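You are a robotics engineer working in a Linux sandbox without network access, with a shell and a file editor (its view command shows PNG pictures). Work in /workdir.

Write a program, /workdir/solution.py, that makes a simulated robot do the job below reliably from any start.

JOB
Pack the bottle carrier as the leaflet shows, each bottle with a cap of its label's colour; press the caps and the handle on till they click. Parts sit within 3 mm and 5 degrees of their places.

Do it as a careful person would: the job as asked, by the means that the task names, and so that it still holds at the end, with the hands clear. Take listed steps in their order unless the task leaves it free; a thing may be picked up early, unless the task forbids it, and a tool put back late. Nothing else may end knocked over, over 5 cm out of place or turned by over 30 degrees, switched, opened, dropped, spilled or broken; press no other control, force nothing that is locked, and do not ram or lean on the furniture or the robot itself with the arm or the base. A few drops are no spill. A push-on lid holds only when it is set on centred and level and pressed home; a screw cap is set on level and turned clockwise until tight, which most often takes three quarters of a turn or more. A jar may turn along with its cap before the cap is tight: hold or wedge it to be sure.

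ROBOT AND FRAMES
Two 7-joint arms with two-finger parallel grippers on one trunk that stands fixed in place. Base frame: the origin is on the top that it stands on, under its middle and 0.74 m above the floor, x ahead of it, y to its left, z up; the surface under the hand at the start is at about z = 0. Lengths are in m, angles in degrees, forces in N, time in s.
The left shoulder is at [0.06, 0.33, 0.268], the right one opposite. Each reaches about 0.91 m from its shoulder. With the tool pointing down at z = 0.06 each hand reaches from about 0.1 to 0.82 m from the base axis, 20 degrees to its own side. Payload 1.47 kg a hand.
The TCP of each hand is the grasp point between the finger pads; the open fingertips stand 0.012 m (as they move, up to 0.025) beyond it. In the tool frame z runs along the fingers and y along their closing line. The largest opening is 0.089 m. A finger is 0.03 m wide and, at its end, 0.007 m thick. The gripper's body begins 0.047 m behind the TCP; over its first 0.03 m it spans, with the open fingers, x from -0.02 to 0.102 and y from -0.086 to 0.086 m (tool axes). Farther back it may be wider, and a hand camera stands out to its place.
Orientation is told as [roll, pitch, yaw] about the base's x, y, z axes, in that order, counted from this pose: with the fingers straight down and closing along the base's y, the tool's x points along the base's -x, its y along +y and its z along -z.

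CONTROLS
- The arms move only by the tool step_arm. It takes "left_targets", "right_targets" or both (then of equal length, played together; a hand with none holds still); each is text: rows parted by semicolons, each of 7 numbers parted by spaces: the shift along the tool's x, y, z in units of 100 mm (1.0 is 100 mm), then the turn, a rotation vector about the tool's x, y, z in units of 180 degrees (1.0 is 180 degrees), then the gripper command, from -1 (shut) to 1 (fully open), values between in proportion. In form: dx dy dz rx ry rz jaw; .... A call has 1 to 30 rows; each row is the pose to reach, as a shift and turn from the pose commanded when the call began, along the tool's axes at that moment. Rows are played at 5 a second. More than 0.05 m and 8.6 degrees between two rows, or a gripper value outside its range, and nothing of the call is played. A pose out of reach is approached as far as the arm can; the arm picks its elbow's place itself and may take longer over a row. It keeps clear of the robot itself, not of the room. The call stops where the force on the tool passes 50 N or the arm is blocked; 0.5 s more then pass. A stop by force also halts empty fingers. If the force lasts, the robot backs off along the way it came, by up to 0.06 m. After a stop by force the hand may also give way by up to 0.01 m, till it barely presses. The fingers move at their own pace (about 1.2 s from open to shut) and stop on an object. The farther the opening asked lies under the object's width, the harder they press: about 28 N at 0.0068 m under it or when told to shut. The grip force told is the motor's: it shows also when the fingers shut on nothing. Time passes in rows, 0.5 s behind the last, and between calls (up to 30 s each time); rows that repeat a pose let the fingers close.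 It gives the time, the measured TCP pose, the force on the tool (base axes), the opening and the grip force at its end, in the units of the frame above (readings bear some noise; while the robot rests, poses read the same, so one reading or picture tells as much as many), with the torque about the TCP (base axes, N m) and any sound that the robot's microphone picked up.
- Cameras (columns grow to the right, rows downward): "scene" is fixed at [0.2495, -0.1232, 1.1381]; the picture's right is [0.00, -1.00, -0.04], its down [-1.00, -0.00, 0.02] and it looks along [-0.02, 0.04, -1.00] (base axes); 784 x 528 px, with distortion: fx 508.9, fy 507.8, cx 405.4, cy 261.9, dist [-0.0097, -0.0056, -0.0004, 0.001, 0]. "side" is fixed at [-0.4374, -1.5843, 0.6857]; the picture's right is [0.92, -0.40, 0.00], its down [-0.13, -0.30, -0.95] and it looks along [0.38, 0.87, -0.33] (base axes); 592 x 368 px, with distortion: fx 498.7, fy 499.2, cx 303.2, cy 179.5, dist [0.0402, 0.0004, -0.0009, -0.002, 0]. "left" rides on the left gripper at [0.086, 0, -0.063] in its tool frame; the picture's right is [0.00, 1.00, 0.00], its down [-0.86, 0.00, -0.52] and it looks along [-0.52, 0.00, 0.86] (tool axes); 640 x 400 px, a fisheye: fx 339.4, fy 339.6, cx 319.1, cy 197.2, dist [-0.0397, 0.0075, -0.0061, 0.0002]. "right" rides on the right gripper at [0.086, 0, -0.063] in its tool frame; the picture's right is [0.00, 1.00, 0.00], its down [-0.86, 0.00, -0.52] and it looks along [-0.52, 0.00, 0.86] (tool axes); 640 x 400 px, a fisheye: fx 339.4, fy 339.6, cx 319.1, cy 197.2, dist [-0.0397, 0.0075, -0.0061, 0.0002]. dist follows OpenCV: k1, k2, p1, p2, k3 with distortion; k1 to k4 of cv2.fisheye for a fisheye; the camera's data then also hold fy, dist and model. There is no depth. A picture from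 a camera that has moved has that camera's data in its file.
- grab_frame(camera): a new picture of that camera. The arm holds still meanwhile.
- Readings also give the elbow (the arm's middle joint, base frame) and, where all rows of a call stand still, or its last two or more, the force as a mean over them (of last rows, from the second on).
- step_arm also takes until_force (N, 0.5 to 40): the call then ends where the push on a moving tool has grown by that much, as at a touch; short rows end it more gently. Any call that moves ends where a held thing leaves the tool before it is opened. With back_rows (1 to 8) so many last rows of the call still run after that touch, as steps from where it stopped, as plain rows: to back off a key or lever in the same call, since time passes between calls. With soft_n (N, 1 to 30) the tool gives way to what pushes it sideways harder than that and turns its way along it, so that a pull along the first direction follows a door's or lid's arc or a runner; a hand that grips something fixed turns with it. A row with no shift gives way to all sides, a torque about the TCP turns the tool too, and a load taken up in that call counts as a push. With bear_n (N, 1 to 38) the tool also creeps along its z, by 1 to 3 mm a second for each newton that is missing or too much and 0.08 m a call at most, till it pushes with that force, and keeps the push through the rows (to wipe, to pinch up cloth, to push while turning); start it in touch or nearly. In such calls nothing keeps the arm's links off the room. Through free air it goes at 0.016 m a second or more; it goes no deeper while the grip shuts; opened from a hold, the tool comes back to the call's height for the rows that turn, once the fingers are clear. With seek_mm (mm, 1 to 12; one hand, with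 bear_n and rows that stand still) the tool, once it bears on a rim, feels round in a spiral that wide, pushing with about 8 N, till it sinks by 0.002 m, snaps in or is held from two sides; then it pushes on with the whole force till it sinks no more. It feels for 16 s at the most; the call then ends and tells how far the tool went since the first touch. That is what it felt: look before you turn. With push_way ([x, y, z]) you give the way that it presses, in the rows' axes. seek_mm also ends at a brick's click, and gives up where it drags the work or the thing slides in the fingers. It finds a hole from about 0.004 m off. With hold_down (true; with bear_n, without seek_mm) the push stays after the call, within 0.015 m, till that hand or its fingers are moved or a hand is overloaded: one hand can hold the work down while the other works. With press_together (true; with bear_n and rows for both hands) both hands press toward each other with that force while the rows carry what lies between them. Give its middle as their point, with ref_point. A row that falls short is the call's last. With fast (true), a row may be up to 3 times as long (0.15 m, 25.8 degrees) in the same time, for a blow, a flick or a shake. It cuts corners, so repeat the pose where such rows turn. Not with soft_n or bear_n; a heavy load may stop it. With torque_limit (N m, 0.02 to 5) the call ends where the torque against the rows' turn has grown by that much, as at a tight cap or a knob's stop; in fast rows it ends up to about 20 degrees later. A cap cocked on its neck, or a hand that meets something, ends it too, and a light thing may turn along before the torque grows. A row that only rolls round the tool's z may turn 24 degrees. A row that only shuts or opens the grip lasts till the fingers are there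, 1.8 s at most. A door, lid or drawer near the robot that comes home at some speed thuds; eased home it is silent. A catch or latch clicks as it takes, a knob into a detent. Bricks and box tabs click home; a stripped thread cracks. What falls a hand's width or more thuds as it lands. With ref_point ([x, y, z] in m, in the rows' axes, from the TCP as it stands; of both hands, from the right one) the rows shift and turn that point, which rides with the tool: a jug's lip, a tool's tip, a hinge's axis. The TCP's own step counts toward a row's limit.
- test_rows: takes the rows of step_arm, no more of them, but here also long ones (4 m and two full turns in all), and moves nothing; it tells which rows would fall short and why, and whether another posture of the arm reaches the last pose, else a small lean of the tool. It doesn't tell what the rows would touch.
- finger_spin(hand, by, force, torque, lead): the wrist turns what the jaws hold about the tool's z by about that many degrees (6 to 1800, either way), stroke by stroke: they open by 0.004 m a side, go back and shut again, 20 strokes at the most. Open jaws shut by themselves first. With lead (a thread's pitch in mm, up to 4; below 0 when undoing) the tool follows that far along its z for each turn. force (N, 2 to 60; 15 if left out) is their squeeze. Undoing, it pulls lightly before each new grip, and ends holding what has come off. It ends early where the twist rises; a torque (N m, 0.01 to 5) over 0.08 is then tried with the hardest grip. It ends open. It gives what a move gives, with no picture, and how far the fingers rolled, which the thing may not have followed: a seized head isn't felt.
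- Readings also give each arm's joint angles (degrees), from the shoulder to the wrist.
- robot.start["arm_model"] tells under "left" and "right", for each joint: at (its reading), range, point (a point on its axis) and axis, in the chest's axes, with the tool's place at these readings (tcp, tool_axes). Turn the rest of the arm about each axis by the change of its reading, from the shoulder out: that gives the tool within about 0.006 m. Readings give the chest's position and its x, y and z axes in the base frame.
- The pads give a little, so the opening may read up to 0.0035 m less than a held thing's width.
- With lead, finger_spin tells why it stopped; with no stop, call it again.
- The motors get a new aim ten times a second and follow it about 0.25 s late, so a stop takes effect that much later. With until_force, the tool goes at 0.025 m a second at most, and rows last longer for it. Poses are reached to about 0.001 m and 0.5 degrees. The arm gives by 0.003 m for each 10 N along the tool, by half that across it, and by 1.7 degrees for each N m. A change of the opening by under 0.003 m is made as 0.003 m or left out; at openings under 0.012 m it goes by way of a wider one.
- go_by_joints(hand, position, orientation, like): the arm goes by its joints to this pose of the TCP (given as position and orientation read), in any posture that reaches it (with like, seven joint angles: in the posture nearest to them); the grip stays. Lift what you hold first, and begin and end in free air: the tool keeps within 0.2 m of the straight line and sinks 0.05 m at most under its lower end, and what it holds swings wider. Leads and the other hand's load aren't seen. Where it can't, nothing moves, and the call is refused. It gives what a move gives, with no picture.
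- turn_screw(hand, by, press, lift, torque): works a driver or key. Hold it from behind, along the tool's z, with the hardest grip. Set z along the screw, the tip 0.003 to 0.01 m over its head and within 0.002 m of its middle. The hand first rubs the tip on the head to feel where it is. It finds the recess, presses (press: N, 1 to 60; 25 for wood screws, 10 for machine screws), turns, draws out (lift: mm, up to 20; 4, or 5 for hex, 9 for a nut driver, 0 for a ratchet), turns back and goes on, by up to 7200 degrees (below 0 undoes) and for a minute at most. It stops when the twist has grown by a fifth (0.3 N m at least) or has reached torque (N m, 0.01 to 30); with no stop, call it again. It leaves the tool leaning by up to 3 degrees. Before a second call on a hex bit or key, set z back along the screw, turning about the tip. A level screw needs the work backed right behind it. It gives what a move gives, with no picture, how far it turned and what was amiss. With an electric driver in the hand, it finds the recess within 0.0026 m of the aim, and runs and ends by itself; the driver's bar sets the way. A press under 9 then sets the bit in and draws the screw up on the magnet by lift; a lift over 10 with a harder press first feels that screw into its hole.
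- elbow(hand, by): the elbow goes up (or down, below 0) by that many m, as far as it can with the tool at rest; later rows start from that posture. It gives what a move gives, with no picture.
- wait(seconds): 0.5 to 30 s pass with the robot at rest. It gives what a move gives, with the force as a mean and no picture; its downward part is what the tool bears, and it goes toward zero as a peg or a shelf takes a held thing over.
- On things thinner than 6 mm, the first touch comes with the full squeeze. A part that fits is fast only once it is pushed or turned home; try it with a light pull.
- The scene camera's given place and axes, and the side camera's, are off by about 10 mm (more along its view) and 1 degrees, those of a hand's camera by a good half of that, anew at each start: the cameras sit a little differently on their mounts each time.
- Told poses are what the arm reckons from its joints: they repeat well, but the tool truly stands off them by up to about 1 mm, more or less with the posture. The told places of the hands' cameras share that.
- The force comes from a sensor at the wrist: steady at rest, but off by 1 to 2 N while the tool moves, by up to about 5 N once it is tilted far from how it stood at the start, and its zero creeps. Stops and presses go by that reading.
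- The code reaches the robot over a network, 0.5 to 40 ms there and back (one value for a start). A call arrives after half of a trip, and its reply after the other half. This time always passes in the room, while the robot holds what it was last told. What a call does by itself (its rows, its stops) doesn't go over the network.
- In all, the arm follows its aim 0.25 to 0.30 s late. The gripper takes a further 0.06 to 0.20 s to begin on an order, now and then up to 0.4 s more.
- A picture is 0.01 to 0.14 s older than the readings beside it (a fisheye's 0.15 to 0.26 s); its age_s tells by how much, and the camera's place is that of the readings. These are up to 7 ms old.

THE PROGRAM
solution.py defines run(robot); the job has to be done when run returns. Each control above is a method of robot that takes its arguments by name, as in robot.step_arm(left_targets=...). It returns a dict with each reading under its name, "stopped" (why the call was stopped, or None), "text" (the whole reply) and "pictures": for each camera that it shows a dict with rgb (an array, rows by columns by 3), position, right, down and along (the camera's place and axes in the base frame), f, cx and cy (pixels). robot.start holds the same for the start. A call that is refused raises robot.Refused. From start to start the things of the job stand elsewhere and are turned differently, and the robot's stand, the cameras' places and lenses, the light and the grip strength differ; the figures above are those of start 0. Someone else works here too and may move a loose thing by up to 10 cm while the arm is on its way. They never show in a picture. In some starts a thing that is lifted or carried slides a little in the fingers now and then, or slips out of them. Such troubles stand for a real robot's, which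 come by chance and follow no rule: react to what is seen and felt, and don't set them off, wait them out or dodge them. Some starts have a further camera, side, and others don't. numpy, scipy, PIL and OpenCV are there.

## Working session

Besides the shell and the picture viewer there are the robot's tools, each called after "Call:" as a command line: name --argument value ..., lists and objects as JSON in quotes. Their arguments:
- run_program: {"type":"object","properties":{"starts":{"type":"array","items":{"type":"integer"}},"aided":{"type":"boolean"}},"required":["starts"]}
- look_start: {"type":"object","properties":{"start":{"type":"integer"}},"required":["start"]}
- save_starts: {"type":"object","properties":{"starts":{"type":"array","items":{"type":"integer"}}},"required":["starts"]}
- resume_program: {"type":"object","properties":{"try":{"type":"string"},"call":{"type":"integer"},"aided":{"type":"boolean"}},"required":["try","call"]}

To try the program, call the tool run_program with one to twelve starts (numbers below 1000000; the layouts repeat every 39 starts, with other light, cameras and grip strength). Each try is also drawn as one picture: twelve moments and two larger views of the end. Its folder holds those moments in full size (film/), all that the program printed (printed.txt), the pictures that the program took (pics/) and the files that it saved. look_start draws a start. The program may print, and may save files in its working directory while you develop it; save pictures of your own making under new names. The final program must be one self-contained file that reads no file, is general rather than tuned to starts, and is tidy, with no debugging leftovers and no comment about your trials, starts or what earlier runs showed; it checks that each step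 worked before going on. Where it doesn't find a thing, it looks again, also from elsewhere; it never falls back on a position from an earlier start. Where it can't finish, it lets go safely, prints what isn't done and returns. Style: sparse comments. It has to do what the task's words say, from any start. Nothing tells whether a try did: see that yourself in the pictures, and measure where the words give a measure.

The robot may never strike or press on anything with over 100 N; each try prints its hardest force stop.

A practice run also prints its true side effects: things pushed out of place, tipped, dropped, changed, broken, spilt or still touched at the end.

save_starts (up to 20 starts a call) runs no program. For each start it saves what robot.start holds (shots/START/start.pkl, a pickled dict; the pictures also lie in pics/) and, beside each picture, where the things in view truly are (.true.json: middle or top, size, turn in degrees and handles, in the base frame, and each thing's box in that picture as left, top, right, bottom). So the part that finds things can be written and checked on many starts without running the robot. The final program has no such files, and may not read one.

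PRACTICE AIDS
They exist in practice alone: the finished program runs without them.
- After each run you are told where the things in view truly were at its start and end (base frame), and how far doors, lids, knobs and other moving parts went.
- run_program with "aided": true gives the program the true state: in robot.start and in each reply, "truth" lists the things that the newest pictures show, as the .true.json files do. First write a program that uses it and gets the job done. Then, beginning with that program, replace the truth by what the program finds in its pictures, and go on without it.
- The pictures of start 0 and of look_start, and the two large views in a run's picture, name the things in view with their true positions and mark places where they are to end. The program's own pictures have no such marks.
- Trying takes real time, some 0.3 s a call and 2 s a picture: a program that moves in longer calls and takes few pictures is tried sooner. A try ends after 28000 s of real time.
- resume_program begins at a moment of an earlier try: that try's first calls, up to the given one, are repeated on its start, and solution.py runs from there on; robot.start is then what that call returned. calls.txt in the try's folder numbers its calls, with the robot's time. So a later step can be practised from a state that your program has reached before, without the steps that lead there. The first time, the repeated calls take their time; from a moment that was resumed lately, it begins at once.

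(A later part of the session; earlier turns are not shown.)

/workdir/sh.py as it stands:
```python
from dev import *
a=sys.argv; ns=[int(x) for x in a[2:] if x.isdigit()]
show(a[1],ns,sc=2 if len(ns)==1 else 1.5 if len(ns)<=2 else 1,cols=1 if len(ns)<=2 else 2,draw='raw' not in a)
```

```bash
cd /workdir; cat src/j_hands.py src/c_shapes.py
```

```text
# ---------------------------------------------------------------- picking parts up and setting them down

CAP_SEAT, HANDLE_SEAT = 0.1024, 0.1677
SLIDES = ((0, 0, 0), (0, -0.005, 0), (0, -0.01, 0), (0.004, 0, 0), (-0.004, 0, 0), (-0.008, 0, 0), (0.004, -0.005, 0),
          (0, 0, 4), (0, 0, -4), (0, 0, 9), (0, 0, -9))  # ahead, up and swing of a part in the fingers
LET_GO = {"long": 0.036, "short": 0.005}  # how far above its seat a divider is released


class BoxedIn(Trouble):
    """No hand has room to take a part."""


def measure(shot, thing, others, side, degrees):
    """The place of a thing in a close picture, which has to show it about where it is expected."""
    trial = thing.at(thing.T)
    share, length = fit([(shot, trial, others)], [resting(trial, side, degrees, 0.0006, 0.05)], (10, 5, 2.5))[0]
    if share < 0.25 or length < 15:
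        raise Trouble(f"the {thing} is not where it was")
    return trial.T


def pads_on(load):
    """Where the fingers press on their load, in its frame: y along their closing line, z up as it was picked."""
    R = rests_of(load.kind)[load.was].T[:3, :3].T
    return pose(apply(inv(load.T), (0, 0, tip(load.width) - 0.01)), R)


class Hands(Survey):
    def ways_to_seat(self, room, kind, seat, G):
        low = shift(z=LET_GO.get(kind, 0)) @ seat
        ways = [way_down(F @ G, OVER - low[2, 3]) for F in copies(kind, low)]
        return room.visits(ways, GRIP[kind].width + 0.008 * (kind not in HALF))

    def seat_cost(self, room, step, G):
        """How awkward it is to bring a part that is held so to its seat."""
        if abs(G[0, 3]) > 0.07:  # held by its very end, a part cannot be aimed well
            return np.inf
        return next(self.ways_to_seat(room, step.kind, self.world.one("carrier").T @ step.T, G), (np.inf,))[0]

    def hand_for_seat(self, step, but=None):
        """The hand that gets to this step's seat most easily, with that one thing gone; None if neither does."""
        rooms = [self.world.room(hand, but) for hand in HANDS]
        options = [(hold.cost, (room, step, hold.G)) for room in rooms for hold in holds_for(step.kind, 0)]
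        return next((option[0].hand for _, option in cheapest(options, lambda option: self.seat_cost(*option))), None)

    def choose_hold(self, things, step, direct):
        """Yields an arm, a part, a hold and the way to it; if direct, such that the part can go to its seat."""
        kind, ways = step.kind, {}
        room, holds = functools.cache(self.world.room), {t: list(holds_for(kind, t.tipped)) for t in things}

        @functools.cache
        def putting(hand, i):
            return self.seat_cost(room(hand), step, list(holds_for(kind, 0))[i].G)

        def taking(option):
            hand, thing, i = option
            onward, hold = putting(hand, i) if direct else 0, holds[thing][i]
            if not np.isfinite(onward):
                return np.inf
            sides = [way_to_take(thing.at(F), hold.approach) for F in copies(kind, thing.T)]
            found = room(hand, thing).visits(sides, hold.width + OPEN)
            cost, first = next(found, (np.inf, None))
            ways[option] = itertools.chain([first], (way for _, way in itertools.islice(found, 1)))
            if first and thing.tipped:  # a hold that cannot tip the part back only takes it elsewhere
                righting = self.ways_to_spots(room(hand, thing), kind, hold.G, hold.width, thing.tipped - 1, hand)
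                onward = 0 if next(righting, None) else 10
            return cost + onward

        options = [(hold.cost + 0.3 * arm.parked + arm.failures, (arm.hand, thing, i)) for arm in self.arms.values()
                   for thing in things if not (direct and thing.tipped) for i, hold in enumerate(holds[thing])]
        for _, (hand, thing, i) in cheapest(options, taking):
            for way in ways[hand, thing, i]:
                yield self.arms[hand], thing, holds[thing][i], way, direct

    def go_over(self, step, aside):
        """Brings a hand over a part for this step; gives the arm, the part, the hold and whether it is direct."""
        world = self.world
        for _ in range(5):
            self.need("carrier")
            things = [t for t in self.need(step.kind, step.colour) if not aside or apart(t.T, step.T)[0] < 0.03]
            choices = (itertools.islice(self.choose_hold(things, step, direct), 12) for direct in (True, False)[aside:])
            for arm, thing, hold, way, direct in itertools.chain.from_iterable(choices):
                room, arm.opening = world.room(arm.hand), hold.width + OPEN
                if path := self.plan(arm, room, way[0], way[1:]):
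                    break
            else:
                for thing in things:
                    self.checked = []
                    self.view(thing.middle, 0.35)
                    if thing not in self.checked:
                        world.forget(thing)
                raise BoxedIn(f"no hand can take the {step}")
            before, loose, self.checked = thing.at(way[1] @ inv(hold.approach)), list(world.things), []
            in_view = not thing.tipped and sight_of(arm.preview(way[0]), thing, [])[0] > 0.97
            if not in_view:
                self.view(thing.middle, 0.3, [arm.hand])
                if not (path := self.plan(arm, room, way[0], way[1:])):
                    continue
            arm.travel(path, room)
            if in_view:
                self.look(arm)
            source = thing if thing in loose else world.source_of(thing)
            if source not in self.checked:
                world.forget(source)
                continue
            poses = [F for t in world.supply(step.kind, step.colour) for F in copies(step.kind, t.T)]
            near = [F for F in poses if apart(F, before.T)[0] < 0.02 and apart(F, before.T)[1] < 20]
            if near:
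                thing = thing.at(min(near, key=lambda F: apart(F, before.T)[1]))
                way = way_to_take(thing, hold.approach)
                if next(world.room(arm.hand, thing).visits([way], arm.opening), None):
                    arm.way = way
                    return arm, thing, hold, direct
        raise Trouble(f"the {step} was not found where it was looked for")

    def take(self, step, aside=False):
        """Lifts a part for this step, or that very part to set it aside; gives the arm and whether it suits the seat."""
        world, kind = self.world, step.kind
        arm, thing, hold, direct = self.go_over(step, aside)
        back = unit(arm.way[0][:3, 3] - arm.way[1][:3, 3])
        arm.move(arm.way[0])
        arm.lower(shift(*0.04 * back) @ arm.way[1])
        T = thing.T
        if not thing.tipped:
            shot = arm.look()
            others = world.beside(thing) + [fingers_in(shot)]
            T = measure(shot, thing, others, 0.003, 0 if thing.colour else 2)
            if kind in HALF:
                T = by_end(thing.at(T), sight_end(shot, thing.at(T), others))
        there = T @ hold.approach
        arm.move(shift(*0.025 * back) @ there)
        if thing.tipped and kind != "bottle" and arm.land(shift(z=-0.001) @ there, 3, 0.005, there[2, 3] + 0.003):
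            arm.line(shift(z=0.0005) @ arm.pose)
        else:
            arm.lower(there)
        arm.grip(0)
        if not arm.holds(hold.width):
            arm.grip(hold.width + OPEN)
            world.forget(world.source_of(thing))
            raise Trouble(f"the fingers did not close on the {step}")
        held = from_vec(to_vec(inv(arm.pose) @ there) * (1, 0, 1, 0, 1, 0)) @ inv(hold.G)
        arm.load, arm.sighting = Thing(kind, step.colour, held, hand=arm.hand), None
        arm.load.width, arm.load.was = hold.width, thing.tipped
        world.lift(thing)
        arm.back_out()
        self.check_grip(arm)
        cocked = kind == "cap" and arm.gap > hold.width + 0.0005
        return arm, direct and not cocked

    @staticmethod
    def check_grip(arm):
        if not arm.holds(arm.load.width):
            raise Trouble(f"the {arm.load} left the fingers")

    def check_load(self, arm, shot):
        """Measures how the part lies in the fingers, where it may have slid down or swung."""
        self.check_grip(arm)
        load, tried = arm.load, []
        if load.kind in HALF and load.was < 2:
            if not load.was and (sighting := sight_end(shot, load, self.world.around(shot))) is not None:
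                self.note("end", apply(inv(load.T), by_end(load, sighting)[:3, 3])[0], arm)  # dev
                arm.sighting, load.place.T = sighting, by_end(load, sighting)
            return
        loose = 0.05 if load.kind == "cap" else 1  # a cap is too small to show its distance, and too light to swing
        pads = pads_on(load)
        for x, z, swing in SLIDES:
            trial = load.at(load.T)
            trial.place.expect((0.003 * loose, 0.0004, 0.003, 0.3, 2 * loose, 0.1), pads)
            trial.place.T = load.T @ pads @ shift(x * loose, 0, z) @ turn(EY, swing * loose) @ inv(pads)
            share, _ = fit([(shot, trial, self.world.around(shot))], [trial.place], (8, 4, 2.5))[0]
            tried.append((share - 2 * apart(trial.T, load.T)[0], trial))
        share, best = max(tried, key=lambda t: t[0])
        if share > 0.3:
            arm.load = best
        return share  # dev

    def let_go(self, arm, wider=0.008):
        arm.grip(arm.load.width + wider)
        arm.load = None
        arm.back_out()

    def free_spots(self, room, size, taker):
        """Gives (cost, spot) for places on the table with room for a part of that size, which the taker should reach too."""
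        spots = np.array(list(itertools.product(np.arange(0.15, 0.7, 0.035), np.arange(-0.7, 0.71, 0.035), [0])))
        on_top = table_in(self.overview)
        spots = spots[np.all([on_top(spots + d) for d in 0.12 * circle(8)], 0)]
        cloud = room.cloud[::5] * (1, 1, 0)
        space = np.array([spacing(cloud, spot) for spot in spots]) - size / 2
        reach = np.max([np.linalg.norm((spots - SHOULDER[hand])[:, :2], axis=1) for hand in (room.hand, taker)], 0)
        costs = 4 * ramp(space, 0.1, 0.02) + 2 * np.linalg.norm(spots - (0.45, 0, 0), axis=1) + 5 * ramp(reach, 0.62, 0.85)
        return [(costs[i], spots[i]) for i in np.argsort(costs) if space[i] > 0.02][:40]

    def ways_to_spots(self, room, kind, G, width, tipped, taker):
        """Yields (cost, way) for setting a part that is held so on the table, tipped by so many quarter turns."""
        spots = self.free_spots(room, np.ptp(Thing(kind).cloud, axis=0).max(), taker)
        low = min((rests_of(kind)[tipped].T @ turn(EZ, a) @ G for a in (0, 180)), key=lambda T: T[2, 2])
        ways = [way_down(planar(x, y, yaw) @ low, OVER) for _, (x, y, _) in spots for yaw in range(0, 360, 30)]
        return room.visits(ways, width + OPEN, [cost for cost, _ in spots for _ in range(12)])

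    def go_over_spot(self, arm, taker):
        """Takes the load over a free spot; one that had fallen a quarter turn nearer to standing, if the hand can."""
        load, room = arm.load, self.world.room(arm.hand)

        def onward(way):
            part = load.at(way[1] @ load.T)
            holds = [hold for hold in holds_for(part.kind, part.tipped) if hold.cost < 3]
            ways = [way_to_take(part, hold.approach) for hold in holds]
            return next(room.visits(ways, holds[0].width + OPEN, [hold.cost for hold in holds]), (9,))[0]

        for tipped in sorted({max(load.was - 1, 0), load.was}):
            visits = self.ways_to_spots(room, load.kind, inv(load.T), load.width, tipped, taker)
            for _, way in itertools.islice(cheapest(itertools.islice(visits, 60), onward), 40):
                if path := self.plan(arm, room, way[0], way[1:]):
                    arm.travel(path, room)
                    return way
        raise Trouble(f"there is no place to set the {load} down")

    def set_down(self, arm, taker=None):
        """Sets the load on a spot that the hand's camera shows to be free."""
        world = self.world
        for _ in range(3):
            way, load = self.go_over_spot(arm, taker or arm.hand), arm.load
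            shot = arm.look()
            self.check_load(arm, shot)
            world.see(shot, arm.load)
            if world.room(arm.hand).free(way[1:], load.width + OPEN, load) > 0:
                break
        else:
            raise Trouble(f"the spots for the {load} were taken")
        spot, arm.way = way[1] @ load.T, way
        low = spot @ inv(arm.load.T)
        for height, step in ((0.012, 0.04), (-0.004, 0.002)):
            if arm.land(shift(z=height) @ low, 3, step, low[2, 3] + 0.002):
                break
        self.check_grip(arm)
        world.leave(load, spot)
        self.let_go(arm, OPEN)

    def lay_down(self, arm):
        """Lowers the load onto whatever is under it, and lets go."""
        arm.way = arm.aim, shift(z=0.015 - arm.aim[2, 3]) @ arm.aim
        if arm.holds(arm.load.width):
            arm.land(arm.way[1], 3, 0.04, 0)
        self.let_go(arm, OPEN)

    def set_aside(self, choices):
        """Moves the first of these loose parts that a hand can take."""
        for _, thing in choices:
            with contextlib.suppress(BoxedIn):
                return self.set_down(self.take(thing, True)[0])

    def make_room(self, step):
        """Sets aside the loose part that stands closest to a part for this step."""
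        wanted = [apply(t.T, t.cloud[::7]) for t in self.need(step.kind, step.colour)]
        loose = [t for t in self.world.things if t.kind in GRIP and (t.kind, t.colour) != (step.kind, step.colour)]
        gaps = [(min(spacing(apply(t.T, t.cloud[::7]), cloud) for cloud in wanted), t) for t in loose]
        self.set_aside(cheapest([(gap, t) for gap, t in gaps if gap < 0.12], lambda t: 0))

    def clear_seat(self, step):
        """Sets loose parts aside till a hand can get to this step's seat; gives that hand."""
        for _ in range(4):
            seat = self.need("carrier")[0].T @ step.T
            if hand := self.hand_for_seat(step):
                return hand
            near = [(apart(t.T, seat)[0], t) for t in self.world.things if t.kind in GRIP and apart(t.T, seat)[0] < 0.3]
            self.set_aside(cheapest(near, lambda t: 0 if self.hand_for_seat(step, t) else 1))
        raise Trouble(f"no hand can get to the seat of the {step}")

    def fetch(self, step):
        """Gives the arm that holds this step's part, ready for its seat; stands it up or moves it first if need be."""
        refusals = 0
        for _ in range(8):
            taker = self.clear_seat(step)
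            try:
                arm, direct = self.take(step)
            except BoxedIn:
                refusals += 1
                if refusals > 2:
                    raise
                if refusals == 2:
                    self.make_room(step)
                continue
            if direct:
                return arm
            self.set_down(arm, taker)
        raise Trouble(f"the {step} could not be taken in a way that suits its seat")


# ---------------------------------------------------------------- the parts, each standing on z = 0

RIM, FLOOR, POST, PEG, PEG_X = 0.072, 0.008, 0.166, 0.178, 0.086
CELL_X, CELL_Y = 0.049, 0.0245
HALF = {"long": 0.0735, "short": 0.049}
HEIGHT = {"long": 0.06, "short": 0.06, "bottle": 0.125, "cap": 0.027, "handle": 0.016}
RACK = (("short", -0.04), ("short", 0.0), ("long", 0.04))
COLOURS = ("green", "red", "blue")


def both(v):
    return -v, v


def carrier_shape():
    parts = [Box(both(0.079), both(0.0545), (0, RIM), "wood", 0.0005)]
    for s in (-1, 1):
        parts += [Box((s * 0.079, s * 0.093), both(0.013), (0, POST), "wood", 0.0015),
                  Rod(0.004, (POST, PEG), "wood", 0.0008, s * PEG_X)]
    return parts


def divider_shape(kind, y=0.0, z=0.0):
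    half, across = HALF[kind], (y - 0.0025, y + 0.0025)
    low, high = (z, z + 0.03), (z + 0.03, z + 0.06)
    if kind == "long":
        spans = [(both(half), low), ((-half, -0.0275), high), (both(0.0215), high), ((0.0275, half), high)]
    else:
        spans = [(both(half), high), ((-half, -0.003), low), ((0.003, half), low)]
    return [Box(x, across, up, "wood", 0.0004) for x, up in spans]


def rack_shape(slots=()):
    parts = [Box(both(0.018), both(0.057), (0, FLOOR), "wood")]
    parts += [Box(both(0.018), (y - 0.011, y + 0.011), (FLOOR, 0.022), "wood") for _, y in RACK]
    return parts + [part for kind, y in slots for part in divider_shape(kind, y, FLOOR)]


def in_slot(slot, x):
    """A divider's pose in the rack, that far off the middle; past the rack's edge, its end sinks to the table."""
    (kind, y), edge = slot, np.clip(x, *both(0.018))
    tilt = np.sign(x - edge) * np.degrees(FLOOR / (abs(x - edge) + HALF[kind]))
    return shift(edge, y, FLOOR) @ turn(EY, tilt) @ shift(x - edge)


def bottle_shape(colour, lying):
    """From above, a standing bottle shows its cork and a lying one its white band."""
    return [Rod(0.021, (0, 0.021), None, 0.001), Rod(0.021, (0.021, 0.048), "paper" if lying else None, 0.001),
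            Rod(0.021, (0.048, 0.074), colour, 0.001),
            Rod(0.019, (0.074, 0.081), colour, 0.002), Rod(0.015, (0.081, 0.092), None, 0.003),
            Ring(0.021, 0.021, colour, 1), Ring(0.021, 0.0485, colour, -1), Ring(0.017, 0.083, colour, 1),
            Rod(0.0095, (0.092, 0.125), None, 0.001), Ring(0.007, 0.125, None if lying else "wood")]


def leaflet_shape():
    """The sheet in its own plane: x to the reader's right, y up the page."""
    parts = [Box(both(0.21), (0, 0.3), (-0.003, 0), "paper")]
    for x, y, wide, high in [(0.107, 0.048, 0.047, 0.034), (-0.102, 0.045, 0.02, 0.025)] + [
            (x, y, 0.016, 0.011) for x in (-0.152, -0.051, 0.05, 0.15) for y in (0.127, 0.215)]:
        parts.append(Box((x - wide, x + wide), (y - high, y + high), (-0.001, 0.0002), "ink"))
    return parts


def tip(gap):
    """How far the fingertips stand beyond the grasp point."""
    return np.sqrt(0.055 ** 2 - (gap / 2 - 0.009) ** 2) - 0.0324


def finger_shape(gap):
    parts, end = [], tip(gap)
    for s in (-1, 1):
        for x, y, z, skin in ((0.0146, (0, 0.002), (-0.04, 0.0003), "black"),
                              (0.015, (0.002, 0.007), (-0.043, 0), "black"),
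                              (0.0083, (0.006, 0.0132), (-0.043, -0.0102), "black"),
                              (0.02, (0, 0.018), (-0.07, -0.029), None),
                              (0.012, (0, 0.05), (-0.07, -0.038), None)):
            parts.append(Box(both(x), s * (gap / 2 + np.array(y)), end + np.array(z), skin))
    return parts


@functools.lru_cache
def shape(kind, colour=None, lying=False):
    if kind in HALF:
        return divider_shape(kind)
    return {"carrier": carrier_shape, "rack": lambda: rack_shape(RACK), "leaflet": leaflet_shape,
            "bottle": lambda: bottle_shape(colour, lying),
            "cap": lambda: [Rod(0.012, (0, 0.027), colour, 0.0008)],
            "handle": lambda: [Box(both(0.1), both(0.012), (0, 0.016), "wood", 0.0003),
                               *(Hole(0.0042, x, 0.016, "wood") for x in both(PEG_X))]}[kind]()


LEAN, TIP = turn(EX, 60), turn(EY, 90)
Rest = collections.namedtuple("Rest", "T width low low_next")


@functools.lru_cache
def rests_of(kind):
    """The ways to rest on the table: standing, then each tipped a quarter turn about y from the one before.

    With each go its width along y, and how low the fingertips may be before and after it is tipped back."""
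    rests = [Rest(LEAN if kind == "leaflet" else np.eye(4), 0, 0, 0)]
    if kind == "cap":
        rests += [Rest(shift(-0.0135, 0, 0.012) @ TIP, 0.024, 0.002, 0.002),
                  Rest(shift(z=0.027) @ TIP @ TIP, 0.024, 0.002, 0.002)]
    if kind == "bottle":
        rests += [Rest(shift(-0.065, 0, 0.021) @ TIP, 0.019, 0.007, 0.104)]
    if kind in HALF:
        rests += [Rest(shift(-0.03, 0, HALF[kind]) @ TIP, 0.005, 2 * HALF[kind] - 0.035, 0.03),
                  Rest(shift(0, -0.03, 0.0025) @ TIP @ turn(EZ, 90) @ TIP, 0.06, 0.0008, 2 * HALF[kind] - 0.04)]
    return rests


@functools.lru_cache
def samples_of(parts):
    """Points and normals of the outer surface, by skin."""
    found = {}
    for part in parts:
        P, N = part.surface(max(0.009, np.sort(part.half)[1] / 3.5))
        bare = np.all([p.distance(P + 1e-4 * unit(N)) > 0 for p in parts], 0)
        if part.skin and not getattr(part, "border", 0) and not isinstance(part, Hole):
            found.setdefault(part.skin, []).append(np.stack([P, N])[:, bare])
    return {skin: np.concatenate(v, 1).astype(np.float32) for skin, v in found.items()}


class Thing:
    """A part and its place: in the base frame, or in the tool frame of the hand that holds it."""

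    def __init__(self, kind, colour=None, T=np.eye(4), parts=None, hand=None):
        self.kind, self.colour, self.hand, self.own_parts = kind, colour, hand, parts
        self.place = Guess(T, (0,) * 6)
        self.packed = []
        self.merit = 0.0

    @property
    def parts(self):
        return self.own_parts or shape(self.kind, self.colour, not self.hand and abs(self.T[2, 2]) < 0.3)

    @property
    def samples(self):
        return samples_of(tuple(self.parts))

    def cloud(self):
        P = np.concatenate([p.cloud(0.015 if p.half.max() > 0.12 else 0.006) for p in self.parts])
        return P[(np.abs(P[:, :2]) > (0.07, 0.046)).any(1)] if self.kind == "carrier" else P

    def at(self, T):
        """The same thing in another place."""
        other = copy.copy(self)
        other.place = Guess(T, (0,) * 6)
        return other

    def __str__(self):
        return f"{self.colour} {self.kind}" if self.colour else self.kind + " divider" * (self.kind in HALF)

    @property
    def T(self):
        return self.place.T

    @property
    def tipped(self):
        """By how many quarter turns it is off standing."""
        return int(np.argmax([rest.T[2, :3] @ self.T[2, :3] for rest in rests_of(self.kind)]))

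    @property
    def middle(self):
        return apply(self.T, self.cloud).mean(0)

    @property
    def contents(self):
        return [t.at(self.T @ t.T) for t in self.packed]

    def seen_from(self, shot):
        """Its pose in the frame of the picture's camera."""
        return inv(shot.lens @ shot.mount.T if self.hand else shot.camera) @ self.T

    def depth(self, shot, rays):
        back = inv(self.seen_from(shot))
        rays = rays @ back[:3, :3].T
        return np.min([p.depth(back[:3, 3], rays) for p in self.parts], 0)
```

```bash
cd /workdir; python sh.py 62.106 18 20 21; tail -60 runs/062_start106/log.txt | cut -c1-200
```

```text
[334 t657 p31] grip 0 0.0049 26.3
[339 t662 p32]    end -0.4
[343 t669 p33] measure carrier [-0.52 -0.29  0.12  0.03 -0.04 -0.07]
[343 t669 p33] go_to_seat [  0.4  -41.7    0.16  33.15  -0.04]
[346 t674 p33]    rim -1.0 at [-9.14  5.95 63.67] rot [ 0.04  0.09 -0.07] F [0.34 0.45 1.2 ] M [-0.01  0.1   0.  ]
[349 t677 p33]    rim 1.0 at [ 9.44  6.12 63.87] rot [ 0.04 -0.01 -0.07] F [0.4  0.06 0.3 ] M [-0.02  0.03  0.  ]
[353 t680 p33]    peck 6.0 at [ 0.38 -0.48 63.8 ] rot [-0.06  3.93  0.03] F [-2.87  0.97  8.1 ] M [ 0.11 -0.05  0.03]
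[358 t684 p33]    peck 6.0 at [-1.2  -0.81 64.07] rot [-0.06  4.03  0.03] F [-3.03  1.96  7.8 ] M [ 0.05 -0.06  0.04]
[361 t686 p33]    peck 6.0 at [-0.82  0.17 63.87] rot [0.04 4.03 0.03] F [-2.62  1.31  8.1 ] M [ 0.1  -0.    0.04]
[365 t689 p33]    peck 6.0 at [-0.72 -1.4  63.81] rot [-0.15  3.93 -0.07] F [-1.7   0.55  6.5 ] M [0.11 0.03 0.01]
[368 t692 p33]    peck 6.0 at [-4.05  0.48 59.8 ] rot [-0.05  4.23 -0.07] F [ 0.13 -0.18  0.3 ] M [ 0.02  0.01 -0.01]
[370 t693 p33]    peck 6.5 at [-1.57 -1.31 64.07] rot [-0.17  4.63  0.44] F [1.14 0.47 5.9 ] M [-0.02  0.35 -0.01]
[373 t695 p33]    peck 6.5 at [-2.24  0.3  63.57] rot [-0.04  4.63 -0.37] F [0.3  0.04 4.7 ] M [ 0.06  0.3  -0.03]
[376 t698 p33]    peck 6.5 at [-1.99 -1.23 63.17] rot [0.02 4.63 0.63] F [-0.3   0.66  4.4 ] M [ 0.03  0.32 -0.05]
[379 t700 p33]    peck 6.5 at [-3.61 -0.59 63.07] rot [0.04 4.63 0.13] F [-0.24  0.26  4.5 ] M [ 0.07  0.28 -0.03]
[383 t702 p34] measure carrier [-0.13  0.25  0.31  0.02 -0.06  0.09]
[385 t704 p34]    peck 6.5 at [-1.33 -0.41 62.2 ] rot [0.04 4.43 0.14] F [0.51 0.68 2.8 ] M [-0.06  0.22  0.  ]
[388 t706 p34]    peck 6.5 at [-1.45  0.35 62.2 ] rot [ 0.06  4.43 -0.36] F [0.66 0.3  2.5 ] M [-0.1   0.23  0.01]
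[391 t708 p34]    peck 6.5 at [-1.45 -1.62 61.9 ] rot [0.02 4.43 0.64] F [0.24 0.44 2.5 ] M [ 0.01  0.26 -0.02]
[394 t711 p34]    peck 6.5 at [-1.93 -0.52 61.26] rot [0.04 4.33 0.14] F [-0.17  0.48  1.6 ] M [-0.03  0.1  -0.01]
[395 t711 p34]    level 0.0 at [-1.06 -0.79 59.03] rot [-0.26  0.23  0.03] F [2.87 1.13 4.4 ] M [ 0.19  0.3  -0.05]
[395 t711 p34] !! short divider: the short divider turned in the fingers
[395 t711 p34] pack short divider
[396 t712 p34] grip 0 0.0052 26.7
[405 t721 p35]    end -2.3
[408 t733 p35] grip 0.02 0.02 0.0
[409 t734 p35] set_down sho(498,524) [ 0.51 24.2   0.26  5.8   0.09]
[413 t737 p36] go_over ===== short divider left sho(503,526) direct [ 0.51 24.21  0.06  6.1   0.  ]
[417 t746 p37] measure short divider [-0.96  0.05  0.31 -0.01  0.   -0.13]
[420 t750 p37] grip 0 0.0049 26.8
[429 t761 p38]    end -0.3
[433 t768 p39] measure carrier [-0.25 -0.4   0.29  0.03 -0.06 -0.08]
[433 t768 p39] go_to_seat [  0.4  -41.69   0.16  33.26  -0.1 ]
[436 t773 p39]    rim -1.0 at [-9.32  6.8  63.54] rot [0.16 0.13 0.11] F [0.35 0.35 1.  ] M [-0.01  0.04 -0.01]
[439 t778 p39]    rim 1.0 at [ 8.82  5.91 63.37] rot [0.06 0.03 0.11] F [ 0.62 -0.11  0.8 ] M [ 0.01  0.07 -0.01]
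[445 t782 p39]    peck 6.0 at [-0.34  0.24 64.1 ] rot [-0.25  3.71  0.12] F [-3.03  1.36  8.2 ] M [ 0.04 -0.06  0.04]
[448 t784 p39]    peck 6.0 at [-1.34 -0.52 64.  ] rot [-0.25  3.71  0.12] F [-2.04  0.8   7.8 ] M [ 0.06 -0.07  0.02]
[452 t787 p39]    peck 6.0 at [-1.    0.55 63.7 ] rot [-0.25  3.71  0.12] F [-2.05  0.9   7.4 ] M [ 0.02 -0.12  0.02]
[457 t791 p39]    peck 6.0 at [-1.06 -0.37 63.8 ] rot [-0.25  3.71  0.12] F [-1.89  0.52  7.7 ] M [ 0.11 -0.1   0.01]
[460 t793 p39]    peck 6.0 at [-3.84 -0.27 60.4 ] rot [-0.24  4.01  0.02] F [ 0.62 -0.11  1.  ] M [0.02 0.08 0.01]
[462 t795 p39]    peck 6.5 at [-2.46 -0.92 63.83] rot [-0.24  4.51 -0.07] F [0.34 1.16 6.  ] M [-0.01  0.35 -0.05]
[465 t797 p39]    peck 6.5 at [-2.8   0.14 63.47] rot [-0.12  4.61 -0.58] F [-0.07  0.49  5.5 ] M [ 0.08  0.41 -0.05]
[468 t799 p39]    peck 6.5 at [-2.74 -1.17 63.13] rot [-0.26  4.51  0.52] F [0.55 0.38 6.2 ] M [ 0.06  0.39 -0.04]
[471 t802 p39]    peck 6.5 at [-3.48 -0.2  62.39] rot [-0.14  4.41  0.02] F [-0.2   0.67  4.3 ] M [-0.    0.29 -0.03]
[475 t804 p40] measure carrier [ 0.13  1.    0.39 -0.   -0.05  0.28]
[477 t806 p40]    peck 6.5 at [-2.49 -0.63 62.16] rot [-0.23  4.31 -0.25] F [0.89 0.13 3.1 ] M [ 0.05  0.21 -0.02]
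[480 t808 p40]    peck 6.5 at [-3.14  0.59 62.43] rot [-0.11  4.51 -0.76] F [0.1  0.01 3.  ] M [ 0.11  0.3  -0.03]
[483 t810 p40]    peck 6.5 at [-2.64 -0.81 61.99] rot [-0.15  4.41  0.24] F [-0.61  0.72  3.2 ] M [ 0.    0.25 -0.04]
[486 t812 p40]    peck 6.5 at [-3.4  0.4 61.8] rot [-0.13  4.41 -0.36] F [-0.58  0.52  3.1 ] M [ 0.02  0.19 -0.04]
[490 t815 p41] measure carrier [ 0.49  0.95  0.41  0.01 -0.05  0.46]
[492 t817 p41]    peck 6.5 at [-1.69 -0.55 60.99] rot [-0.13  4.11 -0.22] F [ 1.05 -0.26  0.8 ] M [ 0.    0.06 -0.02]
[493 t817 p41]    level 0.0 at [-1.01 -0.71 59.35] rot [-0.14  0.21 -0.23] F [1.66 0.42 5.1 ] M [ 0.02  0.28 -0.02]
[493 t817 p41] !! short divider: the short divider turned in the fingers
[493 t817 p41] !! Stopped: dev limit
[502 t827 p42]    end -2.2
[505 t839 p42] grip 0.02 0.02 0.0
[506 t841 p42] set_down sho(498,524) [ 0.51 24.19  0.26  5.81 -0.22]
[512 t847 p42]    elbow left 0.3 [0.0459, 0.3101, 0.565]
[512 t847 p42] !! Not done: short divider, green bottle, green bottle, red bottle, red bottle, blue bottle, blue bottle, green cap, green cap, red cap, red cap, blue cap, blue cap, handle
[512 t847 p42] end cpu 66
```

View /workdir/v/a.png

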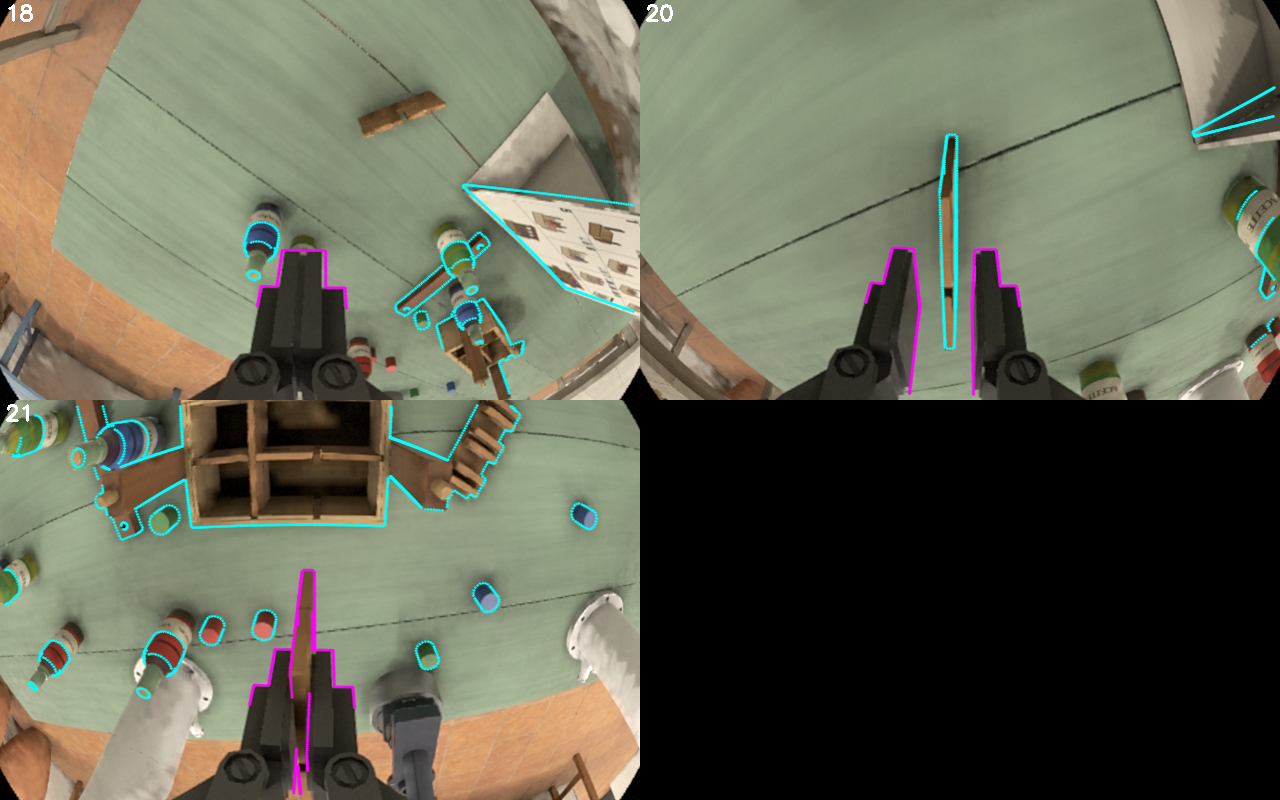

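```bash
cd /workdir; cat src/e_find.py src/h_world.py; cat sh.py
```

```text
# ---------------------------------------------------------------- finding things

SEARCH = {  # kind: grid in m, turn that brings it back to itself, step of turn, height of its colour
    "leaflet": (0.025, 360, 10, 0.0), "carrier": (0.014, 180, 12, 0.04), "rack": (0.01, 360, 12, 0.04),
    "handle": (0.008, 180, 6, 0.012), "bottle": (0.005, 0, 0, 0.068), "cap": (0.005, 0, 0, 0.017),
    "long": (0.008, 180, 10, 0.03), "short": (0.008, 180, 10, 0.03)}
AGAINST = {"wood": {"table": 1}, "green": {"table": 0.4}, "red": {"table": 1}, "blue": {"table": 1},
           "paper": {"table": 1, "wood": 1}, "ink": {"table": 1, "paper": 0.5}, "black": {"table": 1}}


def evidence_of(shot, skin):
    return shot.looks[skin] - sum(k * shot.looks[other] for other, k in AGAINST[skin].items())


def agreement(shot, thing, poses):
    """For each pose, how well the picture has the thing's colours there: from -1 to 1."""
    C, scores = (inv(shot.camera) @ poses).astype(np.float32), []
    for skin, (P, N) in thing.samples.items():
        evidence, parts = evidence_of(shot, skin), []
        for chunk in np.array_split(C, 1 + len(C) * len(P) // 300000):
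            back = chunk[:, :3, :3].transpose(0, 2, 1)
            X = P @ back + chunk[:, None, :3, 3]
            weight = np.maximum(-((N @ back) * unit(X)).sum(-1), 0)
            uv = shot.pixel(X)
            value = sample(evidence, uv) * (shot.inside(uv) & (X[..., 2] > 0))
            parts.append((weight * value).sum(1) / (weight.sum(1) + 1e-12))
        scores.append(np.concatenate(parts))
    return np.mean(scores, 0)


def sight_of(shot, thing, others):
    """The share of a thing that should be in plain view; of that, how much shows bare table and how much its colours."""
    C, rows, match = thing.seen_from(shot), [], []
    for skin, (P, N) in thing.samples.items():
        X = apply(C, P)
        area, uv = np.maximum(-(N @ C[:3, :3].T * unit(X)).sum(1), 0), shot.pixel(X)
        seen = shot.inside(uv) & (X[:, 2] > 0) & (area > 0)
        seen[seen] = ~in_the_way(shot, [o for o in others if o is not thing], X[seen])
        bare = seen.copy()
        bare[seen] = ~in_the_way(shot, thing.contents, X[seen])
        rows.append((area.sum(), area[seen].sum(), area[bare].sum(), area[bare] @ sample(shot.looks["table"], uv[bare])))
        if bare.any():
            match.append(area[bare] @ sample(evidence_of(shot, skin), uv[bare]) / area[bare].sum())
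    whole, seen, bare, table = np.sum(rows, 0) + 1e-12
    return seen / whole, table / bare, np.mean(match) if match else 0.0


def on_table(spots, rest):
    """Poses for rows of x, y and yaw."""
    T = np.tile(np.eye(4), (len(spots), 1, 1))
    c, s = np.cos(np.radians(spots[:, 2])), np.sin(np.radians(spots[:, 2]))
    T[:, 0, 0], T[:, 0, 1], T[:, 1, 0], T[:, 1, 1], T[:, :2, 3] = c, -s, s, c, spots[:, :2]
    return T @ rest


def best_spots(shot, thing, seeds, count):
    """The poses near the seeds, resting as the thing does, that suit the picture best; each with its agreement."""
    (grid, period, step, _), rest = SEARCH[thing.kind], thing.T
    if abs(rest[2, 2]) < 0.1:
        period, step = 360, step or 15
    cells = np.unique(np.round(seeds[:, :2] / grid), axis=0) * grid
    if not len(cells):
        return []
    yaws = np.arange(0, period, step) if period else np.zeros(1)
    spots = np.c_[np.repeat(cells, len(yaws), 0), np.tile(yaws, len(cells))]
    score, picked = agreement(shot, thing, on_table(spots, rest)), []
    while len(picked) < count and score.max() > 0.15:
        picked.append(spots[score.argmax()])
        turned = np.abs((spots[:, 2] - picked[-1][2] + period / 2) % max(period, 1) - period / 2)
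        score[(np.linalg.norm(spots[:, :2] - picked[-1][:2], axis=1) < 4 * grid) & (turned <= 3 * step)] = -1
    if not picked:
        return []
    spots, around = np.array(picked), np.array(list(itertools.product((0, -1, 1), repeat=3)))
    for size in (0.6, 0.4, 0.3, 0.15):
        trial = spots[:, None] + around * (grid, grid, step) * size
        score = agreement(shot, thing, on_table(trial.reshape(-1, 3), rest)).reshape(len(spots), -1)
        spots = trial[np.arange(len(spots)), score.argmax(1)]
    return sorted(zip(score.max(1), on_table(spots, rest)), key=lambda found: -found[0])


@functools.lru_cache(4)
def table_in(shot):
    """A test for whether spots lie on the part of the table that the picture shows."""
    top = cv2.morphologyEx((shot.looks["table"] > 0.7).astype(np.uint8), cv2.MORPH_OPEN, np.ones((7, 7)))
    v, u = np.nonzero(top[::4, ::4])
    P = shot.on_plane(4.0 * np.c_[u, v], 0.0)[:, :2]
    P = P[np.hypot(*P.T) < 1.3]
    if len(P) < 20:
        return lambda Q: np.zeros(len(Q), bool)
    hull = cv2.convexHull(np.float32(P))[:, 0]
    out = unit(np.roll(hull, -1, 0) - hull)[:, ::-1] * (1, -1)
    return lambda Q: (Q[:, :2] @ out.T < (hull * out).sum(1)).all(1) & (np.hypot(Q[:, 0], Q[:, 1]) < 1.1)


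def resting(thing, side=0.01, degrees=5.0, up=0.0, lean=0.0):
    """Lets a fit move a thing over the table, and no more than is given off it."""
    thing.place.expect((side, side, up, lean, lean, degrees), pose(R=thing.T[:3, :3].T))
    return thing.place


def open_end_up(shot, cap):
    """A cap's inside is much darker than the table round it; its closed end is not."""
    middle = apply(cap.T, (0, 0, HEIGHT["cap"] / 2)) * (1, 1, 0)
    top, table = (np.median(sample(shot.image, shot.project(middle + P)).max(1))
                  for P in (0.004 * circle(8) + HEIGHT["cap"] * EZ, 0.03 * circle(16)))
    return top < table * {"green": 0.6, "red": 1.0, "blue": 0.9}[cap.colour]


def notches_show(shot, divider):
    """Whether there is less wood where a divider should have its notches than in its other half."""
    notches = np.array([(x, 0, z) for x in (both(CELL_Y) if divider.kind == "long" else [0]) for z in (0.01, 0.015, 0.02)])
    upper, lower = (sample(shot.image, shot.project(apply(divider.T, notches * (1, 1, s) + 0.03 * EZ))).mean(0) @ CHANNEL["wood"]
                    for s in (1, -1))
    return (upper < lower) == (divider.kind == "long")


def settle(shot, thing, others):
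    """Fits a thing that rests on the table; gives its merit, how well the picture bears it out, from 0 to 1."""
    size = shot.f[0] * SEARCH[thing.kind][0] / np.linalg.norm(thing.seen_from(shot)[:3, 3])
    reaches = (int(np.clip(size, 5, 14)), 4, 2)
    share, length = fit([(shot, thing, others)], [resting(thing)], reaches)[0]
    seen, _, match = sight_of(shot, thing, others)
    plain = share > 0.3 and length > 12 and seen > (0.3 if length > 90 and not thing.colour else 0.6)
    thing.merit = share * match * plain
    if thing.kind == "cap" and thing.tipped != 1 and open_end_up(shot, thing) != (thing.tipped == 2):
        thing.merit /= 2
    if thing.kind in HALF and thing.tipped == 2 and not notches_show(shot, thing):
        thing.merit /= 2
    return thing.merit


def overlaps(thing, others):
    P = apply(thing.T, np.r_[thing.cloud[::3], [part.mid for part in thing.parts]])
    return any(clearance(o.parts, o.T, P) < -0.004 for o in others if not o.hand)


def clearance(parts, T, cloud):
    """How far these solids, at the pose T, stay from the points."""
    P = apply(inv(T), cloud)
    lo, hi = np.min([p.mid - p.half for p in parts], 0), np.max([p.mid + p.half for p in parts], 0)
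    P = P[((P > lo - 0.03) & (P < hi + 0.03)).all(1)]
    return min(p.distance(P).min() for p in parts) if len(P) else 0.03


def seeds_for(shot, model, height, others, near):
    """Spots on the table where the model's colour shows and no known thing accounts for it."""
    v, u = np.nonzero(shot.looks["table" if model.kind == "leaflet" else model.colour or "wood"][::2, ::2] > 0.6)
    uv = 2.0 * np.c_[u, v]
    seeds = shot.on_plane(uv[shot.inside(uv, 25 if model.kind == "cap" else 0)], height)
    seeds = seeds[np.unique(np.round(seeds[:, :2] / SEARCH[model.kind][0] * 2), axis=0, return_index=True)[1]]
    seeds = seeds[table_in(shot)(seeds) & (np.linalg.norm(seeds - near[0], axis=1) < near[1])]
    seeds = seeds[~in_the_way(shot, others, 9 * apply(inv(shot.camera), seeds))]
    return (seeds[:, None] + 0.014 * np.r_[circle(6), [0 * EZ]]).reshape(-1, 3) if model.kind == "bottle" else seeds


def from_above(shot, P):
    """Whether the camera looks steeply enough at these points to tell what stands there from what lies."""
    return unit(shot.camera[:3, 3] - P)[..., 2] > 0.75


def find(shot, model, others, near, most=1, fallen=False, least=0.27):
    """Things like the model in a picture, within near (a point and a distance); others are known things."""
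    tried, found = [], []
    for k, rest in enumerate(rests_of(model.kind)[:None if fallen else 1]):
        if model.kind in HALF and k == 1:  # too thin to land on its end
            continue
        height = apply(rest.T, model.cloud)[:, 2].mean() if k else SEARCH[model.kind][3]
        seeds = seeds_for(shot, model, height, others, near)
        seeds = seeds[from_above(shot, seeds)] if k else seeds
        for score, T in best_spots(shot, model.at(rest.T), seeds, 3 + 2 * most):
            thing = model.at(T)
            if score > 0.25 and not overlaps(thing, others):
                beside = [t for t in tried if t.merit > 0.4 and not overlaps(thing, [t])]
                if settle(shot, thing, others + beside) > least and table_in(shot)(thing.T[None, :3, 3])[0]:
                    tried.append(thing)
    for thing in sorted(tried, key=lambda t: -t.merit):
        if len(found) < most and not overlaps(thing, found):
            found.append(thing)
    return found


# ---------------------------------------------------------------- what is where

class World:
    def __init__(self):
        self.things = []
        self.packed = []
        self.last_carrier = None
        self.slots = list(RACK)
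        self.wall = shift(y=9)
        self.bumps = {hand: [] for hand in HANDS}
        self.upset = False  # whether anything has fallen
        self.due = {("carrier", None): 1, ("rack", None): 1, ("long", None): 1, ("short", None): 2,
                    **{(kind, colour): 2 for kind in ("bottle", "cap") for colour in COLOURS}, ("handle", None): 1}

    def all(self, kind, colour=None):
        return [t for t in self.things if (t.kind, t.colour) == (kind, colour)]

    def one(self, kind):
        if not self.all(kind):
            raise Trouble(f"the {kind} is not to be seen")
        return self.all(kind)[0]

    def model(self, kind, colour):
        thing = Thing(kind, colour, parts=rack_shape(self.slots) if kind == "rack" else None)
        thing.packed = self.packed if kind == "carrier" else []
        return thing

    def dividers(self):
        return [Thing(kind, T=rack.T @ shift(0, y, FLOOR)) for rack in self.all("rack") for kind, y in self.slots]

    def supply(self, kind, colour=None):
        return self.all(kind, colour) + [t for t in self.dividers() if t.kind == kind]

    def around(self, shot, load=None, but=None):
        """Everything that may hide a thing in this picture."""
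        hand = [fingers_in(shot)] + ([load] if load else []) if shot.hand else []
        return hand + [part for t in self.things if t is not but for part in [t] + t.contents]

    def beside(self, thing):
        """Every single part but that one."""
        things = [part for t in self.things if t.kind != "rack" for part in [t] + t.contents] + self.dividers()
        things += [Thing("rack", T=rack.T, parts=rack_shape()) for rack in self.all("rack")]
        return [t for t in things if not thing or t.kind != thing.kind or apart(t.T, thing.T)[0] > 0.015]

    def room(self, hand, but=None):
        return Room(hand, self.beside(but), self.wall, self.bumps[hand])

    def note_bump(self, blocked):
        self.bumps[blocked.hand].append(blocked.where)
        if "robot" not in str(blocked):
            self.wall = self.wall @ shift(y=-0.015)

    def source_of(self, part):
        """The known thing that a part is, or the rack that it stands in."""
        loose = min(self.all(part.kind, part.colour), key=lambda t: apart(t.T, part.T)[0], default=None)
        if part.kind in HALF and not (loose and apart(loose.T, part.T)[0] < 0.025):
            return next(iter(self.all("rack")), None)
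        return loose

    def lift(self, part):
        source = self.source_of(part)
        self.due[part.kind, part.colour] -= 1
        if source.kind == "rack":
            self.set_slot(min(self.slots, key=lambda slot: abs(slot[1] - (inv(source.T) @ part.T)[1, 3])), False)
        else:
            self.forget(source)

    def leave(self, part, T=None):
        """Notes that a part is out of the hand again: set down at T, or fallen."""
        self.due[part.kind, part.colour] += 1
        self.upset = True
        if T is not None:
            self.things.append(Thing(part.kind, part.colour, T))

    def follow(self, shot, thing, load=None):
        """Brings a known thing's place up to date; tells whether it is there."""
        others, trial = self.around(shot, load, thing), thing.at(thing.T)
        twins = [t for t in others if t.kind == thing.kind]
        found = [trial] if settle(shot, trial, others) > 0.2 and not overlaps(trial, twins) else []
        sure = (thing.kind == "carrier" or (thing.kind in HALF and thing.tipped < 2)
                or (thing.colour and not self.upset and trial.merit > 0.35))
        seen, _, match = sight_of(shot, trial, others)
        plain = seen > 0.9 and from_above(shot, trial.middle)
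        # long edges also fit where a thing is off along them
        if (plain and not (found and sure)) or (not found and match < 0.7):
            trial.merit += 0.05
            near = thing.middle, np.ptp(thing.cloud, axis=0).max() / 2 + 0.05
            found += find(shot, thing, others, near, 1, self.upset, 0.22)
        if found:
            self.put(thing, max(found, key=lambda t: t.merit).T)
        return bool(found)

    @staticmethod
    def put(thing, T):
        if thing.kind == "carrier":
            T = min(copies("carrier", T), key=lambda C: apart(C, thing.T)[1])
        thing.place.T = T

    def see(self, shot, load=None):
        """Follows the things in plain view, forgets those that are gone, and looks for those that are missing."""
        eye, confirmed = shot.camera[:3, 3], []
        if self.upset and shot.hand:
            self.see_strays(shot, load)
            self.see_slots(shot, load)
        for thing in list(self.things):
            seen, bare, _ = sight_of(shot, thing, self.around(shot, load, thing))
            if thing.kind == "leaflet" or not shot.hand or seen < 0.35 or np.linalg.norm(thing.T[:3, 3] - eye) > 0.6:
                continue
            if self.follow(shot, thing, load):
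                confirmed.append(thing)
            elif bare > 0.65 and seen > 0.6:
                self.forget(thing)
        self.see_leaflet(shot, load)
        near = eye, 0.62 if shot.hand else np.inf
        for (kind, colour), due in self.due.items():
            missing = due - len(self.all(kind, colour)) - sum(slot[0] == kind for slot in self.slots)
            if missing > 0:
                found = find(shot, self.model(kind, colour), self.around(shot, load), near, missing, self.upset)
                confirmed += [self.add(thing) for thing in found]
        return confirmed

    def see_strays(self, shot, load):
        """A divider that fell back into its slot may stand well off the middle; it then counts as a loose one."""
        for rack, slot in itertools.product(self.all("rack"), RACK):
            kind, loose = slot[0], self.all(slot[0])
            tried = {x: Thing(kind, T=rack.T @ in_slot(slot, x)) for x in 0.012 * np.arange(-5, 6)}
            known = any(apart(a.T, b.T)[0] < 0.012 for a in tried.values() for b in loose)
            if known or self.due[kind, None] <= len(loose) or not 0.22 < np.linalg.norm(rack.seen_from(shot)[:3, 3]) < 0.5:
                continue
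            rest = Thing("rack", T=rack.T, parts=rack_shape([other for other in self.slots if other != slot]))
            others = self.around(shot, load, rack) + [rest]
            best = tried[max(tried, key=lambda x: settle(shot, tried[x], others) - 0.1 * bool(x))]
            x, y, _ = (inv(rack.T) @ best.T)[:3, 3]
            whole = sight_of(shot, best, [fingers_in(shot)])[0] > 0.95
            if whole and best.merit > 0.35 and abs(x) > 0.008 and abs(y - slot[1]) < 0.006:
                self.things.append(best)
                self.set_slot(slot, False)

    def see_slots(self, shot, load):
        """Tells from their overhanging ends which dividers stand in the rack."""
        for rack, slot in itertools.product(self.all("rack"), RACK):
            ends = [(s * x, slot[1], 0.062) for s in (-1, 1) for x in np.linspace(0.02, HALF[slot[0]] - 0.004, 12)]
            X = apply(rack.seen_from(shot), ends)
            rest = Thing("rack", T=rack.T, parts=rack_shape([other for other in RACK if other != slot]))
            X = X[shot.inside(shot.pixel(X)) & ~in_the_way(shot, self.around(shot, load, rack) + [rest], 9 * X)]
            if len(X) > 7 and np.linalg.norm(X[0]) < 0.45:
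                self.set_slot(slot, sample(shot.looks["wood"], shot.pixel(X)).mean() > 0.3)

    def set_slot(self, slot, filled):
        if filled != (slot in self.slots):
            self.slots = [other for other in self.slots if other != slot] + [slot] * bool(filled)
            self.things = [self.model("rack", None).at(t.T) if t.kind == "rack" else t for t in self.things]

    def see_leaflet(self, shot, load):
        """Keeps the best sighting of the leaflet, which also tells where the wall behind it is."""
        known = next(iter(self.all("leaflet")), None)
        if known and known.merit > 0.38:
            return
        for leaflet in find(shot, Thing("leaflet"), self.around(shot, load, known), (0, np.inf)):
            wall = leaflet.T @ inv(LEAN) @ shift(y=0.22)
            ahead = -apply(inv(wall), list(SHOULDER.values()))[:, 1].max()
            leaflet.merit = leaflet.merit if shot.hand else min(leaflet.merit, 0.37)
            if ahead > 0.05 and (not known or leaflet.merit > known.merit):
                self.things = [t for t in self.things if t is not known] + [leaflet]
                self.wall = wall @ shift(y=max(0, 0.16 - ahead))

    def add(self, thing):
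        if thing.kind == "carrier" and self.packed:
            T, thing = thing.T, self.last_carrier
            self.put(thing, T)
        self.things.append(thing)
        return thing

    def forget(self, thing):
        if thing in self.things:
            self.things.remove(thing)
            if thing.kind == "carrier":
                self.last_carrier = thing
from dev import *
a=sys.argv; ns=[int(x) for x in a[2:] if x.isdigit()]
show(a[1],ns,sc=2 if len(ns)==1 else 1.5 if len(ns)<=2 else 1,cols=1 if len(ns)<=2 else 2,draw='raw' not in a)
```

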